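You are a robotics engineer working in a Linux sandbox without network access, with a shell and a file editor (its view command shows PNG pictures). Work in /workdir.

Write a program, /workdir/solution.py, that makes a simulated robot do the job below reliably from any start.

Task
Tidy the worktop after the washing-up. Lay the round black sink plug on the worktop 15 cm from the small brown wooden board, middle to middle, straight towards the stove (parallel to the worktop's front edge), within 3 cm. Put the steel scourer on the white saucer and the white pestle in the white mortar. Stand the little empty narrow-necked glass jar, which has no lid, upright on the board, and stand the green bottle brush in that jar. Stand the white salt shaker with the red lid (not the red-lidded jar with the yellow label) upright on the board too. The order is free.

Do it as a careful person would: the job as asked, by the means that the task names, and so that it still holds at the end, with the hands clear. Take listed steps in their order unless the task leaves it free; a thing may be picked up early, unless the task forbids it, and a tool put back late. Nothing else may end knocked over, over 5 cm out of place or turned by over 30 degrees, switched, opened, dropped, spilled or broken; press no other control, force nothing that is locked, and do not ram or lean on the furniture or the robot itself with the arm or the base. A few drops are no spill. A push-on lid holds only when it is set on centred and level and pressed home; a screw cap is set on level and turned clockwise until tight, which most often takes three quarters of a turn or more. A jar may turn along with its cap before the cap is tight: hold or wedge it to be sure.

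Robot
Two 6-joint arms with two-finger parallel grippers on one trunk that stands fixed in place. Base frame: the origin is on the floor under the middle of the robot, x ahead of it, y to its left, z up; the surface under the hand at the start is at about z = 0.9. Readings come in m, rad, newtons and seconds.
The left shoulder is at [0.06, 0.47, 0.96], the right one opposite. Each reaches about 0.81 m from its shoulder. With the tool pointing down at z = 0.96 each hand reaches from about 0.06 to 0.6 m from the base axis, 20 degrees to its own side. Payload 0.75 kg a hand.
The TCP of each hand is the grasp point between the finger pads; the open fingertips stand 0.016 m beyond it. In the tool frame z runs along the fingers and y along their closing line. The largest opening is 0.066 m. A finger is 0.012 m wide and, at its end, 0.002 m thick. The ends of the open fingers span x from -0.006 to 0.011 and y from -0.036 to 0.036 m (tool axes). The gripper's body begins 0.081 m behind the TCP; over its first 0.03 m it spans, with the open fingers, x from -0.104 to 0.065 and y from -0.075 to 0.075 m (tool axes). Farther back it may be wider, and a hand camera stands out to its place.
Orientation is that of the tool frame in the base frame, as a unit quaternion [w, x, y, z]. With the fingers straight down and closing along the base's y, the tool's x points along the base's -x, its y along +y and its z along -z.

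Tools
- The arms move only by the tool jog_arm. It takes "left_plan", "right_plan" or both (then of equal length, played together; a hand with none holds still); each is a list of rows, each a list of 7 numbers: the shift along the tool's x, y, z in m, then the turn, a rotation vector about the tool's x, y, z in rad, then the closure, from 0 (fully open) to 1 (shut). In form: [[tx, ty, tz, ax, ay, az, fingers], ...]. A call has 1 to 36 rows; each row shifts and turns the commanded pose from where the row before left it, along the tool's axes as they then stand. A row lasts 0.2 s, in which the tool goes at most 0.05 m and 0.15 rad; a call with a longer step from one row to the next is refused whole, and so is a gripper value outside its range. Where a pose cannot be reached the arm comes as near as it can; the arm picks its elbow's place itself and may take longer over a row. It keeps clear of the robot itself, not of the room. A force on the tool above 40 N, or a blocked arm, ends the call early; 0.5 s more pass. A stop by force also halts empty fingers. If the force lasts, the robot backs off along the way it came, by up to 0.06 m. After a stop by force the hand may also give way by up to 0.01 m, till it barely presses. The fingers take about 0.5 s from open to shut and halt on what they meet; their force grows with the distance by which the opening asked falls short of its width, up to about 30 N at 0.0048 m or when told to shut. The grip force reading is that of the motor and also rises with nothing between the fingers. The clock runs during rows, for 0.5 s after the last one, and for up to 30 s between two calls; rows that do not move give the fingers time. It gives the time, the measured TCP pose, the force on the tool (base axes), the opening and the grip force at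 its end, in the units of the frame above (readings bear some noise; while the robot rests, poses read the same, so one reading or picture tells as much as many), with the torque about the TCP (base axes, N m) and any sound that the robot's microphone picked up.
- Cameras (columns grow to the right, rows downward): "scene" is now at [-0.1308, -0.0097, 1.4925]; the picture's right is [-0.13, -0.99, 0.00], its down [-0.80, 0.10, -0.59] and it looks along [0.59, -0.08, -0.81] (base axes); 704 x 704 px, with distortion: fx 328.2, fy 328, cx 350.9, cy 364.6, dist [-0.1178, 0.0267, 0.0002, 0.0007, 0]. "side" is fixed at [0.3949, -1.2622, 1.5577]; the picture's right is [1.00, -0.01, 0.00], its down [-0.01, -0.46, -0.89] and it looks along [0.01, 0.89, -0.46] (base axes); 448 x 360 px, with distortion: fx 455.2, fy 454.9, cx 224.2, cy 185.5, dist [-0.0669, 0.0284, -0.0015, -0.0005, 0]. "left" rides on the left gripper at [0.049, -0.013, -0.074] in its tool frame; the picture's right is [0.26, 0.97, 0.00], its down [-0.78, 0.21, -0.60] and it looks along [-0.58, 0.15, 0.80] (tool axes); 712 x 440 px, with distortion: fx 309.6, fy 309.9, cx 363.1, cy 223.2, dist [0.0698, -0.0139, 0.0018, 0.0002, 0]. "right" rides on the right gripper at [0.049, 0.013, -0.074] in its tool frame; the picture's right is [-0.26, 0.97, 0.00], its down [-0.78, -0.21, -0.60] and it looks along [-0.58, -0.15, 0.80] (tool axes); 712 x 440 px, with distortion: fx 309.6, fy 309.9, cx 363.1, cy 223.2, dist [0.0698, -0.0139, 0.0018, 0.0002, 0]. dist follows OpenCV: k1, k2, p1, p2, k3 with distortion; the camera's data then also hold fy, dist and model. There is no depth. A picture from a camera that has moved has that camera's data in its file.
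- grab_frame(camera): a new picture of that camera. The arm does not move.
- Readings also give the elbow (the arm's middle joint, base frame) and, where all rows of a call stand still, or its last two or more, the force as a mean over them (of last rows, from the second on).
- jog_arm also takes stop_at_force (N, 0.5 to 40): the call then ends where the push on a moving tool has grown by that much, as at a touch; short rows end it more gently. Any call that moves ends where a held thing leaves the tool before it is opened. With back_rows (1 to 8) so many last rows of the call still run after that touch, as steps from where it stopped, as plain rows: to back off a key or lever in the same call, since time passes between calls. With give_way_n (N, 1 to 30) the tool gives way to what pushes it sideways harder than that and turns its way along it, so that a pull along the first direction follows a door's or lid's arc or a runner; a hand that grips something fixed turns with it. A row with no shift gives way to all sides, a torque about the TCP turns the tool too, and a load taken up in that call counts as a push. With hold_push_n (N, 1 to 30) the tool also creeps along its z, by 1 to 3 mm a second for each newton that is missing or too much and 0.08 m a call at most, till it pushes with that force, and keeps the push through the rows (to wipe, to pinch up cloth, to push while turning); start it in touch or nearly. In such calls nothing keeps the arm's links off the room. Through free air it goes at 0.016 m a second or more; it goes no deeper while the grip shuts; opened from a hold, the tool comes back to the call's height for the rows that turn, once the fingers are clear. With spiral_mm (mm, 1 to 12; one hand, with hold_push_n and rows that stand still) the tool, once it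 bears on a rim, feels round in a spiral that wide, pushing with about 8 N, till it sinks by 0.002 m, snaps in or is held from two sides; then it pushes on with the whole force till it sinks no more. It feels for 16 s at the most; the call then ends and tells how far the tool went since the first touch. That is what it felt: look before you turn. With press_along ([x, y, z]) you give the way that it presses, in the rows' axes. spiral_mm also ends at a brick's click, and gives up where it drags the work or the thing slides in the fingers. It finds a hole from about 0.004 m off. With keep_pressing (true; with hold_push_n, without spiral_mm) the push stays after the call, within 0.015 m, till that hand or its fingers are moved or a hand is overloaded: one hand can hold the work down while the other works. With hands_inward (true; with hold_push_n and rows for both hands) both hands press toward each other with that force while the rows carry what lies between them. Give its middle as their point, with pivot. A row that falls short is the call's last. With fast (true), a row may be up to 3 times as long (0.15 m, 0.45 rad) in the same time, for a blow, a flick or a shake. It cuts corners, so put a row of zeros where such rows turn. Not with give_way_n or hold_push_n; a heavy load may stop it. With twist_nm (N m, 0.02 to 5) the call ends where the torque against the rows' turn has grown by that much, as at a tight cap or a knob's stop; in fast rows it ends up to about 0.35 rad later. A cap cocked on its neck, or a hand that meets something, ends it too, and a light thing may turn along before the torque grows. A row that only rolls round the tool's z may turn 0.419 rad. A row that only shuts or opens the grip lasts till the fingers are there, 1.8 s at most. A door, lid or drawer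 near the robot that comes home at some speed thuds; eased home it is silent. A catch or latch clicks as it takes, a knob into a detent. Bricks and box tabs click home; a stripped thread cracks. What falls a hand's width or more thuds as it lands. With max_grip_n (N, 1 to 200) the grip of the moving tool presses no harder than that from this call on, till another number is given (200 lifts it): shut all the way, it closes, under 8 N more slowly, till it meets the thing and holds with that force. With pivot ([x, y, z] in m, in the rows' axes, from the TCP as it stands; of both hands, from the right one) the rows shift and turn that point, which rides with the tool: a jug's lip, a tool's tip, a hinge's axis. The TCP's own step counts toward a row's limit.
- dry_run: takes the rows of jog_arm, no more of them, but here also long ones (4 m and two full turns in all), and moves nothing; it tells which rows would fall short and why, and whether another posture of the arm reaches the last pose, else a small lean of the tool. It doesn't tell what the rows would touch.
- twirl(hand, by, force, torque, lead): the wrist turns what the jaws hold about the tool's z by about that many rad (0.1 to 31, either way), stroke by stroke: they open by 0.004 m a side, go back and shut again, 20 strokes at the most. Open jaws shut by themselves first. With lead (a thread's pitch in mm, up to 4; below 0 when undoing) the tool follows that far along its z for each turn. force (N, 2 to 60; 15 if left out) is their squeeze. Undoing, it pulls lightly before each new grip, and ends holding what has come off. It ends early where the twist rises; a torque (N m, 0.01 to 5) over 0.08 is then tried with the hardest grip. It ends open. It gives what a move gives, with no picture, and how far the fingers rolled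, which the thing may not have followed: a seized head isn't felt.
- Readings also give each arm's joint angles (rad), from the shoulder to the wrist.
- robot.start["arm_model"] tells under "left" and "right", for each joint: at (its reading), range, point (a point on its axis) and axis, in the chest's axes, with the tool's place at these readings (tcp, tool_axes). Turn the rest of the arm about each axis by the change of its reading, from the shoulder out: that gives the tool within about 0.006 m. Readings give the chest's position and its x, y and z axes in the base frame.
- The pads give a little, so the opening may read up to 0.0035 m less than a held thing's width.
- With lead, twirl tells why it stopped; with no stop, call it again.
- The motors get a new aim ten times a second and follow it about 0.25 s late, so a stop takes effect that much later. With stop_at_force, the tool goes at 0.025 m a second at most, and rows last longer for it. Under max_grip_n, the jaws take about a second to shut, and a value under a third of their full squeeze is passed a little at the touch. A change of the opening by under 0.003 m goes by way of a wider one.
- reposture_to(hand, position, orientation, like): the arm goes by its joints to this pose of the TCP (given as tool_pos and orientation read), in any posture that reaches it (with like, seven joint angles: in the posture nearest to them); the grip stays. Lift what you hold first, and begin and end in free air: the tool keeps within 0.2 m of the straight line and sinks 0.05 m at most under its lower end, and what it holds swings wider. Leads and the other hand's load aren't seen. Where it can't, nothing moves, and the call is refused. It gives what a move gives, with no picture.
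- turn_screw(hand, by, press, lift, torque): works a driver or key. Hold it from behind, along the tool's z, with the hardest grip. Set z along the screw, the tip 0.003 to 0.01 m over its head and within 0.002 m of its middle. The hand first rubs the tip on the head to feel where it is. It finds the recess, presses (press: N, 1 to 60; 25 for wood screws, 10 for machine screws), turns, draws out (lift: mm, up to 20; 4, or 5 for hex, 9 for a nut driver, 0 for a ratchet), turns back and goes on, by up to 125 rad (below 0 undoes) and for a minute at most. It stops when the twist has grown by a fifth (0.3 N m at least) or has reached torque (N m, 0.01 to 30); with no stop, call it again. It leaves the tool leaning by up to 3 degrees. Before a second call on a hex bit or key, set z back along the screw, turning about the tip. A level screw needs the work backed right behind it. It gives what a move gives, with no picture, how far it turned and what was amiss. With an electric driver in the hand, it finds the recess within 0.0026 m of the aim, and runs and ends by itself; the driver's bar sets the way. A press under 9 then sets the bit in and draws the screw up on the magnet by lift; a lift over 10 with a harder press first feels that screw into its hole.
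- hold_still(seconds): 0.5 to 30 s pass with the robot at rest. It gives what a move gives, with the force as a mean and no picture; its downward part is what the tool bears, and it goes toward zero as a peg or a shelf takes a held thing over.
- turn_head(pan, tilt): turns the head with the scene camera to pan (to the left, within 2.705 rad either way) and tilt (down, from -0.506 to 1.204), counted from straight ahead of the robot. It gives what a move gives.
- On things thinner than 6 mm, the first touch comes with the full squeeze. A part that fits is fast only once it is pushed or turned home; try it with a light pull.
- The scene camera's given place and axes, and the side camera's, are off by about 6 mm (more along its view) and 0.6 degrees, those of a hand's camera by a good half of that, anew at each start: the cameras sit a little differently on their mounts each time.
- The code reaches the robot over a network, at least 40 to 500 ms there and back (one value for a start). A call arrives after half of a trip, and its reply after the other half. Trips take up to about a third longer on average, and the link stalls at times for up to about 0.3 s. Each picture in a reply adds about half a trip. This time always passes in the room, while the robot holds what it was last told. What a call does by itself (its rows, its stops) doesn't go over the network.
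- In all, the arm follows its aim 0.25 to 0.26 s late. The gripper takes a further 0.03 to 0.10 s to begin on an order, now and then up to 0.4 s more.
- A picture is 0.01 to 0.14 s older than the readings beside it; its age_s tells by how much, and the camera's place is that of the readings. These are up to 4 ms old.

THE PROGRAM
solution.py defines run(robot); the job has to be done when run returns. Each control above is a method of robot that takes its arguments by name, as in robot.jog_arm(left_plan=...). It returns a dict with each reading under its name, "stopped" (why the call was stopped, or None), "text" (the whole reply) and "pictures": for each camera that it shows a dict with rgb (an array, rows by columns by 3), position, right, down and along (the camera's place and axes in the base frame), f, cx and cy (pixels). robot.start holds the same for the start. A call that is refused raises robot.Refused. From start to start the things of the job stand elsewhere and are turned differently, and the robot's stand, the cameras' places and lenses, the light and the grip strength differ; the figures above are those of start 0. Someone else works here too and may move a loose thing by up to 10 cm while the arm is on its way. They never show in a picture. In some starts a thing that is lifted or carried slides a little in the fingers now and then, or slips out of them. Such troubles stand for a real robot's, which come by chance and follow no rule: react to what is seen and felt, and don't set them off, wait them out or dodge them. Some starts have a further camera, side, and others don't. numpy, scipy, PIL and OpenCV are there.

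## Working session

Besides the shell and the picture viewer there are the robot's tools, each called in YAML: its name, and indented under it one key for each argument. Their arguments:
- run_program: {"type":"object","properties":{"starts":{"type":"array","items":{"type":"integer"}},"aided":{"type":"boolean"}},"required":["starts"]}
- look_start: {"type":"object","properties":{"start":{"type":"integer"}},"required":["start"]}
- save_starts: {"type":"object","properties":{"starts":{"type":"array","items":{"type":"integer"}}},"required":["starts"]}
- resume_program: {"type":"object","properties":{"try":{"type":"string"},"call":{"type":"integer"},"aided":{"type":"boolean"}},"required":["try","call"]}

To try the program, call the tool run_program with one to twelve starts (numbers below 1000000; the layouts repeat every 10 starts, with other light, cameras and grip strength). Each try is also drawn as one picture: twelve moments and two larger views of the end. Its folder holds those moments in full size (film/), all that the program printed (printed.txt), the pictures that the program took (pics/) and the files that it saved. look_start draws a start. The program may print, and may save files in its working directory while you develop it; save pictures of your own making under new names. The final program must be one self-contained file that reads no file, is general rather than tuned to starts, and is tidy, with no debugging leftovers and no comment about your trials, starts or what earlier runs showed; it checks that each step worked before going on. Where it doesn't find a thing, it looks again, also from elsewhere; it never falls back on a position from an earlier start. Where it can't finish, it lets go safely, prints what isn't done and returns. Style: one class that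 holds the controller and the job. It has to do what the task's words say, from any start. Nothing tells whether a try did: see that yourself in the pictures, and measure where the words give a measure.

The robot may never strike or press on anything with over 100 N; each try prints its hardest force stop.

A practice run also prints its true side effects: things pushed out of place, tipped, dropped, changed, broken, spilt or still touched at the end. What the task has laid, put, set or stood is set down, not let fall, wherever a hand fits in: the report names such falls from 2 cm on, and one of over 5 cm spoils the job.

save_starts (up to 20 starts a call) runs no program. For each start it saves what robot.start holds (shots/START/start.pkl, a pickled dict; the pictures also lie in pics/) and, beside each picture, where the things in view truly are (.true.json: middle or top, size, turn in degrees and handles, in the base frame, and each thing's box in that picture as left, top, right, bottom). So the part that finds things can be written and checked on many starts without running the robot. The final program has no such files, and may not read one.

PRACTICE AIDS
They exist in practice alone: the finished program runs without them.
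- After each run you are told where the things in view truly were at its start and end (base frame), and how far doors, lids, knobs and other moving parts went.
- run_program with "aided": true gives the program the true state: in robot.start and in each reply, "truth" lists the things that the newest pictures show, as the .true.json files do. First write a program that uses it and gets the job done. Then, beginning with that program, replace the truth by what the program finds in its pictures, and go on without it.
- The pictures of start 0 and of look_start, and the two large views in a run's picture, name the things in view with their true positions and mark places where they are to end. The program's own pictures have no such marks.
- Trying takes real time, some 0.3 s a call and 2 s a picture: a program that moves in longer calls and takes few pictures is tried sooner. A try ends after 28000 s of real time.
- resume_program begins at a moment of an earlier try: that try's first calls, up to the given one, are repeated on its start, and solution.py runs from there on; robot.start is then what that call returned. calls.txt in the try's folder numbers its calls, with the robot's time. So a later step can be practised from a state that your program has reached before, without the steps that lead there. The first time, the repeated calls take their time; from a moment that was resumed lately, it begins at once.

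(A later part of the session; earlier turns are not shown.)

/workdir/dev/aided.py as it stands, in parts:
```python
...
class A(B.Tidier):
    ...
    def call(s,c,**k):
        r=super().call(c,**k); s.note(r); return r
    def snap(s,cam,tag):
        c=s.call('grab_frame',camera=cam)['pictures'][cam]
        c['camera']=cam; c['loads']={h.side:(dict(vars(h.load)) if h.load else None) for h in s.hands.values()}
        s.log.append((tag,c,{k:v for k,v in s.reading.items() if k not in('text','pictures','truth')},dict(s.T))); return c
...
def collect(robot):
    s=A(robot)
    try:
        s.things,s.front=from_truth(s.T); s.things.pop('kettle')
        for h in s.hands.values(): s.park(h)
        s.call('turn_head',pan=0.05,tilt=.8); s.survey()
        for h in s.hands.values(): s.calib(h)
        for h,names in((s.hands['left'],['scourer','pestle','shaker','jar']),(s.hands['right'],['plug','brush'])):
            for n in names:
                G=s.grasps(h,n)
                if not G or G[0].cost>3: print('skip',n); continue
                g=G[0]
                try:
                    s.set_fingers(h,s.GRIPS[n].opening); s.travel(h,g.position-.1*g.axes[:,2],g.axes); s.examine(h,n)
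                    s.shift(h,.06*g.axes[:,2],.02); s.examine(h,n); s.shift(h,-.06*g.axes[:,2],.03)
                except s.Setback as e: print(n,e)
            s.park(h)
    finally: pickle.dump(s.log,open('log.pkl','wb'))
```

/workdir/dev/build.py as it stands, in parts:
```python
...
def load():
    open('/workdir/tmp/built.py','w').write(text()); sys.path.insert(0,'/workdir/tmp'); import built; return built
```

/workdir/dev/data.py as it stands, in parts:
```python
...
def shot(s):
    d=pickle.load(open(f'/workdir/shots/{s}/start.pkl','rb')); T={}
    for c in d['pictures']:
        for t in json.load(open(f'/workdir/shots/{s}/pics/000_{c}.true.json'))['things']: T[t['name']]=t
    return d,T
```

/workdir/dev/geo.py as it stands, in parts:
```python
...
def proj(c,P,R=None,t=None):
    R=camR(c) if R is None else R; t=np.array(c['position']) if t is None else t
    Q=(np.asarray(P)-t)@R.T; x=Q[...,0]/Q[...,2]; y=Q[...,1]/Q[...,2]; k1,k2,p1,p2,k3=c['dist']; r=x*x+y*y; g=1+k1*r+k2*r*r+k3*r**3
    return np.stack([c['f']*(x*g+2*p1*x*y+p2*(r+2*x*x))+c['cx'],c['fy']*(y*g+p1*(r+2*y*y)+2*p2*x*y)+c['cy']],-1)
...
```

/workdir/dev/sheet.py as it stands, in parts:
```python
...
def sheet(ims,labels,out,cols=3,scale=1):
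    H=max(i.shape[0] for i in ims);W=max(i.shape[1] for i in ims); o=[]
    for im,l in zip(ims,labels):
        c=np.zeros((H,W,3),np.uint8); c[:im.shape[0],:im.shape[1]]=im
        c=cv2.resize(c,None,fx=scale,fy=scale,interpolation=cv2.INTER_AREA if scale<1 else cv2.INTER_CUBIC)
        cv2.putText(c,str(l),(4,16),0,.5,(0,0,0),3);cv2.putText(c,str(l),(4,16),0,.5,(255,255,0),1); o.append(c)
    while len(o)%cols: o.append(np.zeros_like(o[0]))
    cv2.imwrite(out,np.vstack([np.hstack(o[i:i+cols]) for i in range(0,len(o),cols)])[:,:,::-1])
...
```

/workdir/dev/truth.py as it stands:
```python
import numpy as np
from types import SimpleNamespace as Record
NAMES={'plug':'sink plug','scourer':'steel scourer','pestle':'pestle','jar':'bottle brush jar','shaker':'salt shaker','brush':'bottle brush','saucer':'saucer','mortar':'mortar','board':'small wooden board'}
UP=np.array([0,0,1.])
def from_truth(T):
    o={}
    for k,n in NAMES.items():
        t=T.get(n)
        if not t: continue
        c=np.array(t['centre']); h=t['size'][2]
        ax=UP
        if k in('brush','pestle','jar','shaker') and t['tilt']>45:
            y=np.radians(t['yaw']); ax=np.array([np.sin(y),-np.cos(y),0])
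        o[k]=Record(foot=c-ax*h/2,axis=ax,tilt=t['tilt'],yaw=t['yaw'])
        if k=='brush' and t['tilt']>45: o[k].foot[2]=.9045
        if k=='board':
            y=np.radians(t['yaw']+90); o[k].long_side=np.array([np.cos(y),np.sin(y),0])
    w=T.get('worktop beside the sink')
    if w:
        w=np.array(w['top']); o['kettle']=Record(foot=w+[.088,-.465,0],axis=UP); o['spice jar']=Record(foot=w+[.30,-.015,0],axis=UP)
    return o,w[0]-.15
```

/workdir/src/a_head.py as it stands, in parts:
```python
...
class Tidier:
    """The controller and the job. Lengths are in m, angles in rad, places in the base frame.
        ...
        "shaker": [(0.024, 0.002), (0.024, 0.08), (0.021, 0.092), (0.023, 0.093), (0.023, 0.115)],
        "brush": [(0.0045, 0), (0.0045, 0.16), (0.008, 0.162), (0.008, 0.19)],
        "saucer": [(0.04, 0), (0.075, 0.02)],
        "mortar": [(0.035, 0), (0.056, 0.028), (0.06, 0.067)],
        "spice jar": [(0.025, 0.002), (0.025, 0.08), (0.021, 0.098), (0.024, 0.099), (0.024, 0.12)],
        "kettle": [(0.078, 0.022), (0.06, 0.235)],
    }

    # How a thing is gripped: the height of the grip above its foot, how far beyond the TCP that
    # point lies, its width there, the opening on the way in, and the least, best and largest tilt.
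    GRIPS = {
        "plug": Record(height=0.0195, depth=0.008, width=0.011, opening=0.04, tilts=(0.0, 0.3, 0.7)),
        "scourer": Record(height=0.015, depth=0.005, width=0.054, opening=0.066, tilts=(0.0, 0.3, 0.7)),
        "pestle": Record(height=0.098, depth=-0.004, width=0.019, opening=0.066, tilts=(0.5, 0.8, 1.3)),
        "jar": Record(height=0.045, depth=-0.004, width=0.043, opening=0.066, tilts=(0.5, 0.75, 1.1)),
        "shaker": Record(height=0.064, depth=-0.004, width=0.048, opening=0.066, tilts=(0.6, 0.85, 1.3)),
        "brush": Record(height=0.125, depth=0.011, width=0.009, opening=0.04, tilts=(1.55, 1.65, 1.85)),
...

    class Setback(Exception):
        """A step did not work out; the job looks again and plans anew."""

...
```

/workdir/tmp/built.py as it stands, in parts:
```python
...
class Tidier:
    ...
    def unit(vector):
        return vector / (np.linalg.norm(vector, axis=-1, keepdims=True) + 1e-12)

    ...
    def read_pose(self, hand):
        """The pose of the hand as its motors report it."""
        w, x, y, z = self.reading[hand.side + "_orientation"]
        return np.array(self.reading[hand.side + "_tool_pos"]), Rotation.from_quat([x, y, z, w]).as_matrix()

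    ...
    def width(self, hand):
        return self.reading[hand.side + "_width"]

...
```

run_program:
  starts: [1,3,7,19]
  aided: true

```text
start 1: the program ran to its end; ended at 80 s after 50 calls; force stops 0; side effects: none; picture: runs/006_start1/film.png
truly, at the start (base frame, m): sink plug middle [0.308, 0.097, 0.912], turned -31.0 degrees; worktop beside the sink top [0.39, 0.03, 0.9], turned -90.0 degrees; steel scourer middle [0.425, 0.099, 0.915], turned 157.0 degrees; saucer middle [0.346, 0.289, 0.91], turned -43.0 degrees; pestle middle [0.532, 0.221, 0.962], turned 48.0 degrees; mortar middle [0.554, 0.373, 0.933], turned -146.0 degrees; bottle brush jar middle [0.636, 0.105, 0.946], turned 83.0 degrees; small wooden board middle [0.399, -0.079, 0.906], turned -90.0 degrees; bottle brush middle [0.339, -0.34, 0.907], turned 0.0 degrees; soap bottle top [0.636, 0.105, 0.905], turned 83.0 degrees; salt shaker middle [0.541, 0.1, 0.956], turned -80.0 degrees; kettle lid middle [0.475, -0.439, 1.143], turned to -0.0 degrees (shut 0.0, open 82.0); electric kettle middle [0.457, -0.462, 1.036], turned -128.0 degrees; kettle switch middle [0.408, -0.524, 0.938], turned to -0.0 degrees (shut 0.0, open 14.0); big saucepan lid middle [0.398, -0.624, 0.926], turned 91.0 degrees; salt shaker lid middle [0.541, 0.1, 1.004], turned -80.0 degrees
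truly, at the end (base frame, m): sink plug middle [0.308, 0.097, 0.912], turned -31.0 degrees; worktop beside the sink top [0.39, 0.03, 0.9], turned -90.0 degrees; steel scourer middle [0.425, 0.099, 0.915], turned 157.0 degrees; saucer middle [0.346, 0.289, 0.91], turned -43.0 degrees; pestle middle [0.532, 0.221, 0.962], turned 48.0 degrees; mortar middle [0.554, 0.373, 0.933], turned -146.0 degrees; bottle brush jar middle [0.636, 0.105, 0.946], turned 83.0 degrees; small wooden board middle [0.399, -0.079, 0.906], turned -90.0 degrees; bottle brush middle [0.339, -0.34, 0.907], turned 0.0 degrees; soap bottle top [0.636, 0.105, 0.905], turned 83.0 degrees; salt shaker middle [0.541, 0.1, 0.956], turned -80.0 degrees; kettle lid middle [0.475, -0.439, 1.143], turned to -0.0 degrees (shut 0.0, open 82.0); electric kettle middle [0.457, -0.462, 1.036], turned -128.0 degrees; kettle switch middle [0.408, -0.524, 0.938], turned to -0.0 degrees (shut 0.0, open 14.0); big saucepan lid middle [0.398, -0.624, 0.926], turned 91.0 degrees; kettle base middle [0.478, -0.435, 0.911], turned -128.0 degrees
truly, parts that move: kettle lid turns from 0 (shut) to 82 (open) degrees: -0 at the start, -0 to -0 on the way, -0 at the end; kettle switch turns from 0 (shut) to 14 (open) degrees: -0 at the start, -0 to -0 on the way, -0 at the end
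left roll -2.100000000000028
right roll -0.4000000000000341
skip jar

start 3: the program ran to its end; ended at 67 s after 38 calls; force stops 0; side effects: none; picture: runs/006_start3/film.png
truly, at the start (base frame, m): sink plug middle [0.353, 0.221, 0.912], turned -104.0 degrees; worktop beside the sink top [0.44, 0.18, 0.9], turned -90.0 degrees; steel scourer middle [0.465, 0.223, 0.915], turned -158.0 degrees; saucer middle [0.42, 0.472, 0.91], turned -177.0 degrees; pestle middle [0.551, 0.215, 0.962], turned -13.0 degrees; mortar middle [0.639, 0.422, 0.933], turned -46.0 degrees; bottle brush jar middle [0.659, 0.175, 0.946], turned 6.0 degrees; small wooden board middle [0.442, 0.103, 0.906], turned -90.0 degrees; bottle brush middle [0.389, -0.19, 0.907], turned 0.0 degrees; soap bottle top [0.659, 0.175, 0.905], turned 6.0 degrees; salt shaker middle [0.743, 0.234, 0.956], turned 93.0 degrees; big saucepan lid middle [0.448, -0.474, 0.926], turned 91.0 degrees; kettle lid middle [0.525, -0.289, 1.143], turned to -0.0 degrees (shut 0.0, open 82.0); kettle switch middle [0.458, -0.374, 0.938], turned to -0.0 degrees (shut 0.0, open 14.0); electric kettle middle [0.507, -0.312, 1.036], turned -128.0 degrees; browning dial middle [0.61, -0.428, 0.952], turned to 0.0 degrees (shut 0.0, open 270.0)
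truly, at the end (base frame, m): sink plug middle [0.353, 0.221, 0.912], turned -104.0 degrees; worktop beside the sink top [0.44, 0.18, 0.9], turned -90.0 degrees; steel scourer middle [0.465, 0.223, 0.915], turned -158.0 degrees; saucer middle [0.42, 0.472, 0.91], turned -177.0 degrees; pestle middle [0.551, 0.215, 0.962], turned -13.0 degrees; mortar middle [0.639, 0.422, 0.933], turned -46.0 degrees; bottle brush jar middle [0.659, 0.175, 0.946], turned 6.0 degrees; small wooden board middle [0.442, 0.103, 0.906], turned -90.0 degrees; bottle brush middle [0.389, -0.19, 0.907], turned 0.0 degrees; soap bottle top [0.659, 0.175, 0.905], turned 6.0 degrees; salt shaker middle [0.743, 0.234, 0.956], turned 93.0 degrees; kettle lid middle [0.525, -0.289, 1.143], turned to -0.0 degrees (shut 0.0, open 82.0); big saucepan lid middle [0.448, -0.474, 0.926], turned 91.0 degrees; kettle switch middle [0.458, -0.374, 0.938], turned to -0.0 degrees (shut 0.0, open 14.0); electric kettle middle [0.507, -0.312, 1.036], turned -128.0 degrees; browning dial middle [0.61, -0.428, 0.952], turned to 0.0 degrees (shut 0.0, open 270.0)
truly, parts that move: kettle lid turns from 0 (shut) to 82 (open) degrees: -0 at the start, -0 to -0 on the way, -0 at the end; kettle switch turns from 0 (shut) to 14 (open) degrees: -0 at the start, -0 to -0 on the way, -0 at the end; browning dial turns from 0 (shut) to 270 (open) degrees: 0 at the start, 0 to 0 on the way, 0 at the end
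left roll -1.5000000000000302
right roll 1.0999999999999606
skip shaker
skip jar
skip plug

start 7: the program ran to its end; ended at 101 s after 50 calls; force stops 0; side effects: none; picture: runs/006_start7/film.png
truly, at the start (base frame, m): sink plug middle [0.37, 0.2, 0.912], turned -90.0 degrees; worktop beside the sink top [0.44, 0.13, 0.9], turned -90.0 degrees; steel scourer middle [0.482, 0.201, 0.915], turned 94.0 degrees; saucer middle [0.368, 0.423, 0.91], turned -164.0 degrees; pestle middle [0.577, 0.13, 0.962], turned -65.0 degrees; mortar middle [0.615, 0.322, 0.933], turned 57.0 degrees; bottle brush jar middle [0.541, -0.019, 0.946], turned -86.0 degrees; small wooden board middle [0.404, 0.04, 0.906], turned -90.0 degrees; bottle brush middle [0.389, -0.24, 0.907], turned 0.0 degrees; soap bottle top [0.541, -0.019, 0.905], turned -86.0 degrees; salt shaker middle [0.696, 0.149, 0.956], turned 89.0 degrees; kettle lid middle [0.525, -0.339, 1.143], turned to -0.0 degrees (shut 0.0, open 82.0); big saucepan lid middle [0.448, -0.524, 0.926], turned 91.0 degrees; kettle switch middle [0.458, -0.424, 0.938], turned to -0.0 degrees (shut 0.0, open 14.0); electric kettle middle [0.507, -0.362, 1.036], turned -128.0 degrees; kettle base middle [0.528, -0.335, 0.911], turned -128.0 degrees
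truly, at the end (base frame, m): sink plug middle [0.37, 0.2, 0.912], turned -90.0 degrees; worktop beside the sink top [0.44, 0.13, 0.9], turned -90.0 degrees; steel scourer middle [0.482, 0.201, 0.915], turned 94.0 degrees; saucer middle [0.368, 0.423, 0.91], turned -164.0 degrees; pestle middle [0.577, 0.13, 0.962], turned -65.0 degrees; mortar middle [0.615, 0.322, 0.933], turned 57.0 degrees; bottle brush jar middle [0.541, -0.019, 0.946], turned -86.0 degrees; small wooden board middle [0.404, 0.04, 0.906], turned -90.0 degrees; bottle brush middle [0.389, -0.24, 0.907], turned 0.0 degrees; soap bottle top [0.541, -0.019, 0.905], turned -86.0 degrees; salt shaker middle [0.696, 0.149, 0.956], turned 89.0 degrees; kettle lid middle [0.525, -0.339, 1.143], turned to -0.0 degrees (shut 0.0, open 82.0); big saucepan lid middle [0.448, -0.524, 0.926], turned 91.0 degrees; kettle switch middle [0.458, -0.424, 0.938], turned to -0.0 degrees (shut 0.0, open 14.0); electric kettle middle [0.507, -0.362, 1.036], turned -128.0 degrees; kettle base middle [0.528, -0.335, 0.911], turned -128.0 degrees
truly, parts that move: kettle lid turns from 0 (shut) to 82 (open) degrees: -0 at the start, -0 to -0 on the way, -0 at the end; kettle switch turns from 0 (shut) to 14 (open) degrees: -0 at the start, -0 to -0 on the way, -0 at the end
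left roll 2.899999999999954
right roll -3.552713678800501e-14
skip plug

start 19: the program ran to its end; ended at 91 s after 50 calls; force stops 0; side effects: none; picture: runs/006_start19/film.png
truly, at the start (base frame, m): sink plug middle [0.339, 0.092, 0.912], turned 74.0 degrees; worktop beside the sink top [0.39, 0.03, 0.9], turned -90.0 degrees; steel scourer middle [0.456, 0.125, 0.915], turned -86.0 degrees; saucer middle [0.342, 0.283, 0.91], turned 84.0 degrees; pestle middle [0.549, 0.14, 0.962], turned 64.0 degrees; mortar middle [0.525, 0.388, 0.933], turned 173.0 degrees; bottle brush jar middle [0.554, -0.126, 0.946], turned 179.0 degrees; small wooden board middle [0.354, -0.05, 0.906], turned -90.0 degrees; bottle brush middle [0.339, -0.34, 0.907], turned 0.0 degrees; soap bottle top [0.554, -0.126, 0.905], turned 179.0 degrees; salt shaker middle [0.659, 0.108, 0.956], turned 157.0 degrees; kettle lid middle [0.475, -0.439, 1.143], turned to -0.0 degrees (shut 0.0, open 82.0); electric kettle middle [0.457, -0.462, 1.036], turned -128.0 degrees; kettle switch middle [0.408, -0.524, 0.938], turned to -0.0 degrees (shut 0.0, open 14.0); big saucepan lid middle [0.398, -0.624, 0.926], turned 91.0 degrees; kettle base middle [0.478, -0.435, 0.911], turned -128.0 degrees
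truly, at the end (base frame, m): sink plug middle [0.339, 0.092, 0.912], turned 74.0 degrees; worktop beside the sink top [0.39, 0.03, 0.9], turned -90.0 degrees; steel scourer middle [0.456, 0.125, 0.915], turned -86.0 degrees; saucer middle [0.342, 0.283, 0.91], turned 84.0 degrees; pestle middle [0.549, 0.14, 0.962], turned 64.0 degrees; mortar middle [0.525, 0.388, 0.933], turned 173.0 degrees; bottle brush jar middle [0.554, -0.126, 0.946], turned 179.0 degrees; small wooden board middle [0.354, -0.05, 0.906], turned -90.0 degrees; bottle brush middle [0.339, -0.34, 0.907], turned 0.0 degrees; soap bottle top [0.554, -0.126, 0.905], turned 179.0 degrees; salt shaker middle [0.659, 0.108, 0.956], turned 157.0 degrees; kettle lid middle [0.475, -0.439, 1.143], turned to -0.0 degrees (shut 0.0, open 82.0); electric kettle middle [0.457, -0.462, 1.036], turned -128.0 degrees; kettle switch middle [0.408, -0.524, 0.938], turned to -0.0 degrees (shut 0.0, open 14.0); big saucepan lid middle [0.398, -0.624, 0.926], turned 91.0 degrees; kettle base middle [0.478, -0.435, 0.911], turned -128.0 degrees
truly, parts that move: kettle lid turns from 0 (shut) to 82 (open) degrees: -0 at the start, -0 to -0 on the way, -0 at the end; kettle switch turns from 0 (shut) to 14 (open) degrees: -0 at the start, -0 to -0 on the way, -0 at the end
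left roll 3.99999999999995
right roll 1.8999999999999577
skip jar
```

```bash
cd /workdir; ls -la --time-style=full-iso runs/*/log.pkl
```

```text
-rw-r--r-- 1 agent agent  3858170 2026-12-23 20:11:15.906804933 +0000 runs/003_start5/log.pkl
-rw-r--r-- 1 agent agent 55959561 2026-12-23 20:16:10.518817359 +0000 runs/004_start5/log.pkl
-rw-r--r-- 1 agent agent 74468765 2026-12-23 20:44:05.342888001 +0000 runs/005_start0/log.pkl
-rw-r--r-- 1 agent agent 20452871 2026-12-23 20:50:58.146905412 +0000 runs/006_start1/log.pkl
-rw-r--r-- 1 agent agent 20454200 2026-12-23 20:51:13.954906079 +0000 runs/006_start19/log.pkl
-rw-r--r-- 1 agent agent 16678073 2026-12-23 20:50:06.130903218 +0000 runs/006_start3/log.pkl
-rw-r--r-- 1 agent agent 20452895 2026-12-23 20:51:17.534906230 +0000 runs/006_start7/log.pkl
```

save_starts:
  starts: [20,21,22,23,24,25,26,27,28,29,30,31,32,33,34,35,36,37,38,39]

```text
shots/20: start.pkl, pics/000_scene.true.json, pics/000_right.true.json, pics/000_left.true.json, pics/000_side.true.json
shots/21: start.pkl, pics/000_scene.true.json, pics/000_right.true.json, pics/000_left.true.json, pics/000_side.true.json
shots/22: start.pkl, pics/000_scene.true.json, pics/000_right.true.json, pics/000_left.true.json, pics/000_side.true.json
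shots/23: start.pkl, pics/000_scene.true.json, pics/000_right.true.json, pics/000_left.true.json, pics/000_side.true.json
shots/24: start.pkl, pics/000_scene.true.json, pics/000_right.true.json, pics/000_left.true.json, pics/000_side.true.json
shots/25: start.pkl, pics/000_scene.true.json, pics/000_right.true.json, pics/000_left.true.json, pics/000_side.true.json
shots/26: start.pkl, pics/000_scene.true.json, pics/000_right.true.json, pics/000_left.true.json, pics/000_side.true.json
shots/27: start.pkl, pics/000_scene.true.json, pics/000_right.true.json, pics/000_left.true.json, pics/000_side.true.json
shots/28: start.pkl, pics/000_scene.true.json, pics/000_right.true.json, pics/000_left.true.json, pics/000_side.true.json
shots/29: start.pkl, pics/000_scene.true.json, pics/000_right.true.json, pics/000_left.true.json, pics/000_side.true.json
shots/30: start.pkl, pics/000_scene.true.json, pics/000_right.true.json, pics/000_left.true.json, pics/000_side.true.json
shots/31: start.pkl, pics/000_scene.true.json, pics/000_right.true.json, pics/000_left.true.json, pics/000_side.true.json
shots/32: start.pkl, pics/000_scene.true.json, pics/000_right.true.json, pics/000_left.true.json, pics/000_side.true.json
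shots/33: start.pkl, pics/000_scene.true.json, pics/000_right.true.json, pics/000_left.true.json, pics/000_side.true.json
shots/34: start.pkl, pics/000_scene.true.json, pics/000_right.true.json, pics/000_left.true.json, pics/000_side.true.json
shots/35: start.pkl, pics/000_scene.true.json, pics/000_right.true.json, pics/000_left.true.json, pics/000_side.true.json
shots/36: start.pkl, pics/000_scene.true.json, pics/000_right.true.json, pics/000_left.true.json, pics/000_side.true.json
shots/37: start.pkl, pics/000_scene.true.json, pics/000_right.true.json, pics/000_left.true.json, pics/000_side.true.json
shots/38: start.pkl, pics/000_scene.true.json, pics/000_right.true.json, pics/000_left.true.json, pics/000_side.true.json
shots/39: start.pkl, pics/000_scene.true.json, pics/000_right.true.json, pics/000_left.true.json, pics/000_side.true.json
```

```bash
cd /workdir
cat > src/c_vision.py <<'E'
    # ------------------------------------------------------------------ pictures

    @staticmethod
    def project(view, points):
        """Pixel columns and rows of points; those behind or far beside the camera land outside."""
        local = (points - view.position.astype(points.dtype)) @ view.axes.T.astype(points.dtype)
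        depth = np.maximum(local[..., 2], 1e-4)
        x, y = local[..., 0] / depth, local[..., 1] / depth
        k1, k2, p1, p2, _ = view.dist
        square = np.minimum(x * x + y * y, 2.5)
        scale = 1 + square * (k1 + k2 * square) + 2 * p1 * y.clip(-2, 2) + 2 * p2 * x.clip(-2, 2)
        return view.fx * (x * scale + p2 * square) + view.cx, view.fy * (y * scale + p1 * square) + view.cy

    def rays(self, view, pixels):
        matrix = np.array([[view.fx, 0, view.cx], [0, view.fy, view.cy], [0, 0, 1]])
        flat = cv2.undistortPoints(np.asarray(pixels, float).reshape(-1, 1, 2), matrix, np.array(view.dist))[:, 0]
        return self.unit(np.c_[flat, np.ones(len(flat))] @ view.axes)

    def on_plane(self, view, pixels, height):
        rays = self.rays(view, pixels)
        return view.position + rays * ((height - view.position[2]) / np.minimum(rays[:, 2], -1e-3))[:, None]

    @staticmethod
    def sample(image, columns, rows):
        return cv2.remap(image, columns.astype(np.float32), rows.astype(np.float32), cv2.INTER_LINEAR)

    def cover(self, view, mask, points):
        """Blanks the part of a mask that the hull of the points takes up in the picture."""
        pixels = np.stack(self.project(view, points), -1).clip(-3000, 3000)
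        cv2.fillConvexPoly(mask, cv2.convexHull(np.round(pixels).astype(np.int32)), 0)

    def look(self, camera):
        return self.make_view(self.call("grab_frame", camera=camera)["pictures"][camera], self.hands.get(camera))

    def make_view(self, picture, hand=None):
        """A picture with its camera's corrected pose, what the robot hides in it, its edges and colours."""
        axes = Rotation.from_matrix([picture["right"], picture["down"], picture["along"]]).as_matrix()
        view = Record(position=np.array(picture["position"], float), axes=axes, fx=picture["f"],
                      fy=picture.get("fy", picture["f"]), cx=picture["cx"], cy=picture["cy"],
                      dist=[float(k) for k in picture.get("dist", [0] * 5)], rgb=picture["rgb"])
        view.free = np.ones(view.rgb.shape[:2], np.float32)
        if hand:
            position, read_axes = self.read_pose(hand)
            true_axes = read_axes @ hand.twist
            view.position = position + true_axes @ (read_axes.T @ (view.position - position) + hand.mount)
            view.axes = view.axes @ read_axes @ true_axes.T
            for side in (-1, 1):
                corners = (self.FINGER_CORNERS + (0, self.width(hand) / 2, 0)) * (1, side, 1)
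                hull = np.linspace(corners[:, None], corners[None], 8).reshape(-1, 3)
                self.cover(view, view.free, position + hull @ true_axes.T)
            view.free = cv2.erode(view.free, np.ones((7, 7)))
        view.free[:3] = view.free[-3:] = view.free[:, :3] = view.free[:, -3:] = 0
        self.add_colours(view)
        self.add_edges(view)
        return view

    def add_colours(self, view):
        """Maps from 0 to 1 of the colours that matter, judged against the white of the worktop."""
        smooth = cv2.GaussianBlur(view.rgb.astype(np.float32), (0, 0), 0.8) + 6
        rows, columns = np.nonzero(view.free[::8, ::8])
        spots = self.on_plane(view, np.c_[columns, rows] * 8, self.WORKTOP)
        on_top = (np.abs(spots[:, 0] - 0.48) < 0.2) & (np.abs(spots[:, 1]) < 0.42)
        colours = smooth[::8, ::8][rows, columns][on_top if on_top.sum() > 60 else slice(None)]
        low, high = np.percentile(colours.min(1), (45, 85))
        view.white = np.median(colours[(colours.min(1) >= low) & (colours.min(1) <= high)], axis=0)
        red, green, blue = np.moveaxis(np.log(smooth / view.white), -1, 0)
        light = (red + green + blue) / 3
        spread = np.maximum(np.maximum(red, green), blue) - np.minimum(np.minimum(red, green), blue)

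        def ramp(value, start, end):
            return np.clip((value - start) / (end - start), 0, 1)

        white = ramp(spread, 0.3, 0.16) * ramp(light, -1.25, -0.8)
        tint = cv2.GaussianBlur(white * np.clip(green - (red + blue) / 2, -0.04, 0.04), (0, 0), 1)
        grey = np.log(view.rgb.mean(2, dtype=np.float32) + 15)
        busy = cv2.GaussianBlur(np.abs(grey - cv2.medianBlur(grey, 5)), (0, 0), 2)
        view.maps = {
            "white": white,
            "dark": ramp(light, -0.7, -1.2) * ramp(spread, 0.8, 0.5),
            "red": ramp(red - green, 0.25, 0.6) * ramp(blue - green, -0.3, -0.1),
            "yellow": ramp(green - blue, 0.2, 0.45) * ramp(red - green, 0.35, 0.2),
            "brown": ramp(red - green, 0.08, 0.2) * ramp(red - blue, 0.1, 0.25),
            "green": ramp(green - red, 0.15, 0.4) * ramp(blue - green, 0.1, -0.02),
            "glass": np.clip(tint / 0.025, -1, 1),
            "speckled": ramp(busy, 0.015, 0.05) * ramp(spread, 0.45, 0.3)}

    @staticmethod
    def add_edges(view):
        """Edge directions (as doubled angles, the longer the clearer) at three sharpnesses."""
        image = cv2.GaussianBlur(np.log(view.rgb.astype(np.float32) + 20), (0, 0), 0.7)
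        light = image.mean(2, keepdims=True)
        image = light + 0.8 * cv2.GaussianBlur(image - light, (0, 0), 0.8)
        dx, dy = cv2.Scharr(image, -1, 1, 0), cv2.Scharr(image, -1, 0, 1)
        energy = (dx * dx + dy * dy).sum(2)
        direction = np.dstack([(dy * dy - dx * dx).sum(2), -2 * (dx * dy).sum(2)])
        bright = (view.free > 0) & (view.maps["white"] > 0.9)
        noise = 4 * np.percentile(energy[bright if bright.sum() > 500 else view.free > 0], 40) + 0.05
        weight = (energy + noise) ** -0.5
        energy, direction, noise = energy * weight, direction * weight[..., None], noise ** 0.5
        view.edges = [cv2.GaussianBlur(direction, (0, 0), sharp)
                      / (cv2.GaussianBlur(energy, (0, 0), wide) + floor * noise)[..., None].astype(np.float32)
                      for sharp, wide, floor in ((0.4, 1.3, 0.6), (1.3, 2.2, 0.5), (3.5, 4.5, 0.4))]

    # ------------------------------------------------------------------ matching shapes

    def own_axes(self, view, foot, axis):
        """For round things: the directions towards and across the camera, its distance and height."""
        offset = view.position.astype(np.float32) - foot
        height = (offset * axis).sum(-1, keepdims=True)
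        towards = offset - height * axis
        distance = np.linalg.norm(towards, axis=-1, keepdims=True) + 1e-6
        return np.stack([towards / distance, np.cross(axis, towards / distance), axis], 1), distance, height

    def round_outline(self, name, distance, height, count):
        """Points, steps along the outline and weights for a round thing, in its own axes."""
        profile = np.array(self.PROFILES[name], np.float32)
        steps = np.diff(profile, axis=0)
        lengths = np.linalg.norm(steps, axis=1)
        normals = np.vstack([(0, -1), steps[:, ::-1] * (1, -1) / lengths[:, None], (0, 1)]).astype(np.float32)
        spacing = (2 * lengths.sum() + 8 * profile[:, 0].max()) / count
        parts = []
        for start, step, length, (out, up) in zip(profile, steps, lengths, normals[1:]):
            number = int(np.ceil(length / spacing))
            if out > 0.2:
                radius, level = (start + step * ((np.arange(number, dtype=np.float32) + 0.5) / number)[:, None]).T
                cos = (radius - up * (height - level) / out) / distance
                for side in (-1, 1):
                    sin = side * np.sqrt(np.maximum(1 - cos ** 2, 0))
                    parts.append((radius * cos, radius * sin, level, step[0] * cos / number,
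                                  step[0] * sin / number, step[1] / number, np.abs(cos) < 1))
        rings = [(*point, below, above) for point, below, above in zip(profile, normals, normals[1:])
                 if below[0] * above[1] - below[1] * above[0] > 0.15]
        rings += [(*point, None, None) for point in self.INNER_RINGS.get(name, [])]
        for radius, level, below, above in rings:
            number = max(int(2 * np.pi * radius / spacing), 6)
            angle = (np.arange(number, dtype=np.float32) + 0.5) * (2 * np.pi / number)
            cos, sin, arc = np.cos(angle), np.sin(angle), radius * 2 * np.pi / number
            if below is None:
                weight = 0.5 * (height > level) + 0 * cos
            else:
                first, second = (n[0] * (distance * cos - radius) + n[1] * (height - level) > 0 for n in (below, above))
                weight = (first ^ second) + (first & second) * self.CREASES.get(name, 0.0) * (below @ above < 0.5)
            parts.append((radius * cos, radius * sin, level, -arc * sin, arc * cos, 0, weight))
        table = np.concatenate([np.stack(np.broadcast_arrays(*part), -1, dtype=np.float32) for part in parts], 1)
        return table[..., :3], table[..., 3:6], table[..., 6]

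    def board_outline(self, camera):
        """Points, steps along the outline and weights for the board, in its own axes."""
        corners = np.array([(-1, -1, 0), (1, -1, 0), (1, 1, 0), (-1, 1, 0)]) * self.BOARD / 2
        sides = np.roll(corners, -1, 0) - corners
        points = (corners[:, None] + sides[:, None] * np.linspace(0.08, 0.92, 12)[:, None]).reshape(-1, 3)
        steps = np.repeat(sides / 12, 12, axis=0)
        facing = ((camera[:, None] - points) * np.cross(steps, self.UP)).sum(-1) > 0
        return (np.float32(np.vstack([points, points + self.BOARD * self.UP])), np.float32(np.vstack([steps, steps])),
                np.hstack([facing, 1 - 0.8 * facing]))

    def edge_match(self, view, points, steps, weight, level):
        """How well picture edges follow outlines (one to a row), and the share of them that is in view."""
        columns, rows = self.project(view, points)
        ahead = self.project(view, points + 0.1 * steps)
        du, dv = ahead[0] - columns, ahead[1] - rows
        length = np.hypot(du, dv) + 1e-6
        edges = self.sample(view.edges[level], columns, rows)
        match = (edges[..., 0] * (du * du - dv * dv) + edges[..., 1] * 2 * du * dv) / length ** 2
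        weight = weight * np.minimum(length, 2 * np.median(length[0]) + 0.1)
        seen = weight * self.sample(view.free, columns, rows)
        total = weight.sum(1) + 1e-9
        return (match.clip(-0.3, 1.3) * seen).sum(1) / (seen.sum(1) + 0.12 * total), seen.sum(1) / total

    def colour_match(self, view, name, foot, frames):
        """How well the colours on and round a thing agree with it, from 0 to 1."""
        agreement = 1.0
        for colour, least, spread, inside, outside in self.COLOURS[name]:
            values = []
            for spots in (inside, outside):
                radius, height = np.array(spots, np.float32).reshape(-1, 2).T
                local = np.stack(np.broadcast_arrays(*(np.outer(f(spread), radius) for f in (np.cos, np.sin)), height), -1)
                if spots is outside and name in self.TALL:
                    local = np.stack([(0 * radius, side * radius, height) for side in (-1, 1)]).swapaxes(1, 2)
                if not len(spots):
                    values.append(0.0)
                    continue
                pixels = self.project(view, foot[:, None] + np.float32(local.reshape(-1, 3)) @ frames)
                seen = self.sample(view.free, *pixels)
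                unseen = 0.5 if spots is inside else 0.0
                values.append(((self.sample(view.maps[colour], *pixels) * seen).sum(1) + 0.3 * unseen) / (seen.sum(1) + 0.3))
            agreement = agreement * (least + (1 - least) * np.clip(values[0] - values[1], 0, 1))
        return agreement

    def match(self, view, name, foot, axis, level, count=70):
        """Scores for a thing at many places. The board's axis is its long side."""
        foot, axis = np.float32(foot), np.float32(np.broadcast_to(axis, foot.shape))
        if len(foot) > 4000:
            return np.concatenate([self.match(view, name, foot[i:i + 4000], axis[i:i + 4000], level, count)
                                   for i in range(0, len(foot), 4000)])
        if name == "board":
            frames = np.float32(np.stack([axis, np.cross(self.UP, axis), 0 * axis + self.UP], 1))
        else:
            frames, distance, height = self.own_axes(view, foot, axis)
        score = self.colour_match(view, name, foot, frames)
        worth = score >= min(0.12, score.max())
        foot, frames = foot[worth], frames[worth]
        if name == "board":
            points, steps, weight = self.board_outline(np.einsum("nij,nj->ni", frames, view.position - foot))
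        else:
            points, steps, weight = self.round_outline(name, distance[worth], height[worth], count)
        edges, seen = self.edge_match(view, foot[:, None] + points @ frames, steps @ frames, weight, level)
        base = 0.5 if name == "scourer" else 0.0
        score[worth] *= (edges + base) * np.minimum(seen / 0.25, 1)
        return np.where(worth, score, 0)

    def climb(self, score, seeds, spread, levels, count=160):
        """Improves parameter rows by ever finer random trials; gives the best row and its score."""
        seeds = np.atleast_2d(seeds)
        for number, level in enumerate(levels):
            trials = seeds[:, None] + self.random.normal(size=(len(seeds), count, seeds.shape[1])) * spread
            trials[:, 0] = seeds
            values = score(trials.reshape(-1, seeds.shape[1]), level).reshape(len(seeds), count)
            order = np.argsort(-values, axis=1)[:, :1 if number == len(levels) - 1 else 3]
            seeds = np.take_along_axis(trials, order[..., None], 1).mean(1)
            keep = np.argsort(-values.max(1))[:max(1, (2 * len(seeds)) // 3)]
            seeds, spread = seeds[keep], np.multiply(spread, 0.62)
        return seeds[0], values.max()

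    @staticmethod
    def peaks(values, rows, apart, count):
        """The indices of the highest values whose rows lie apart from each other."""
        order, chosen = np.argsort(-values)[:1500], []
        while len(order) and len(chosen) < count:
            chosen.append(order[0])
            order = order[np.linalg.norm(rows[order] - rows[order[0]], axis=1) > apart]
        return chosen

E
python3 - <<'E'
def sub(f,a,b):
    s=open(f).read(); assert a in s,a; open(f,'w').write(s.replace(a,b))
sub('/workdir/src/a_head.py','''    # How a thing is gripped''','''    INNER_RINGS = {"mortar": [(0.053, 0.067)], "saucer": [(0.046, 0.013)], "jar": [(0.0105, 0.092)]}
    CREASES = {"mortar": 0.7, "saucer": 1.0, "jar": 0.5, "shaker": 0.3, "spice jar": 0.3}
    TALL = ("pestle", "jar", "shaker", "brush")

    # Colours of the things: the colour, the factor left when it is missing, the angles round the axis
    # (from the camera's side) at which it is tested, and (radius, height) where it is and is not.
    FRONT, ROUND = (-0.6, 0, 0.6), (0, 1.05, 2.1, 3.15, 4.2, 5.25)
    COLOURS = {
        "plug": [("dark", 0, ROUND, [(0.01, 0.009), (0.019, 0.009)], [(0.04, 0.008)])],
        "scourer": [("speckled", 0, ROUND, [(0.008, 0.025), (0.02, 0.02)], [(0.048, 0.012)])],
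        "pestle": [("white", 0, FRONT, [(0.014, 0.025), (0.011, 0.055), (0.01, 0.08), (0.01, 0.11)], [])],
        "jar": [("white", 0, FRONT, [(0.0215, 0.015), (0.0215, 0.045), (0.013, 0.08)], []),
                ("glass", 0.4, FRONT, [(0.0215, 0.01), (0.0215, 0.025), (0.0215, 0.04), (0.019, 0.056)],
                 [(0.032, 0.005), (0.032, 0.02), (0.032, 0.035)])],
        "shaker": [("red", 0, FRONT, [(0.023, 0.099), (0.023, 0.109)], []),
                   ("white", 0.1, FRONT, [(0.024, 0.035), (0.024, 0.06), (0.024, 0.078)], [])],
        "spice jar": [("red", 0.2, FRONT, [(0.024, 0.104), (0.024, 0.114)], []),
                      ("yellow", 0, FRONT, [(0.025, 0.025), (0.025, 0.04), (0.025, 0.055)], [])],
        "brush": [("green", 0, (0,), [(0.002, z) for z in np.linspace(0.004, 0.155, 14)],
                   [(0.001, -0.008), (0.001, 0.172), (0.001, 0.182), (0.014, 0.04), (0.014, 0.12)])],
        "saucer": [("white", 0, ROUND, [(0.03, 0.008), (0.06, 0.016)], [])],
        "mortar": [("white", 0, ROUND, [(0.048, 0.06), (0.057, 0.067)], [])],
        "kettle": [("white", 0, FRONT, [(0.073, 0.06), (0.068, 0.13), (0.062, 0.2)], [])],
        "board": [("brown", 0, (0.6, 2.54, 3.74, 5.68), [(0.03, 0.012), (0.06, 0.012), (0.09, 0.012)], [(0.135, 0.006)])],
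    }

    # How a thing is gripped''')
sub('/workdir/src/a_head.py','''    class Setback''','''    FINGER_CORNERS = np.array(
        [(x, y, 0.016) for x in (-0.005, 0.009) for y in (0, 0.002)]
        + [(x, y, -0.046) for x in (-0.03, 0.028) for y in (0, 0.029)] + [(0.028, y, -0.062) for y in (0, 0.029)])

    class Setback''')
E
cat > dev/ev.py <<'E'
import sys,time,glob; sys.path.insert(0,'/workdir/dev')
from geo import *; from data import shot; from truth import *; import build; from sheet import sheet
B=build.load()
def mk(d):
    t=B.Tidier(Record(start=d)); return t
def surveys():
    for f in sorted(glob.glob('/workdir/runs/*/log.pkl')):
        L=pickle.load(open(f,'rb'))
        for i,e in enumerate(L):
            if e[0] in('survey','park') and e[1]['rgb'].shape[0]==704: yield f.split('/')[3]+f':{i}',L[0][1],e[1],e[3]; break
def shots(r):
    for s in r:
        d,T=shot(s); yield str(s),d,d['pictures']['scene'],T
E
cat > tmp/a.py <<'E'
import sys; sys.path.insert(0,'dev')
from ev import *
ims=[]
for tag,d,c,T in list(shots([13,15,19,24])):
    t=mk(d); t0=time.time(); v=t.make_view(c); print(time.time()-t0)
    th,fr=from_truth(T); u,w=np.int32(proj(c,th['scourer'].foot+[.04,-.12,0])); sl=np.s_[w-100:w+70,u-170:u+190]
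    m=v.maps
    e=v.edges[0]; a=np.hypot(e[...,0],e[...,1])
    ims+= [c['rgb'][sl],np.uint8(np.dstack([m['red']+.5*m['brown']+m['yellow'],m['green']+m['yellow']+.3*m['white'],m['dark']+.3*m['white']]).clip(0,1)*255)[sl],np.uint8(np.dstack([m['speckled'],m['glass'],-m['glass']]).clip(0,1)*255)[sl],np.uint8(np.dstack([a]*3).clip(0,1)*255)[sl]]
sheet(ims,['']*16,'tmp/s.png',4,1.2)
E
python3 tmp/a.py
```

```text
0.15011382102966309
0.12465119361877441
0.09467339515686035
0.09113097190856934
```

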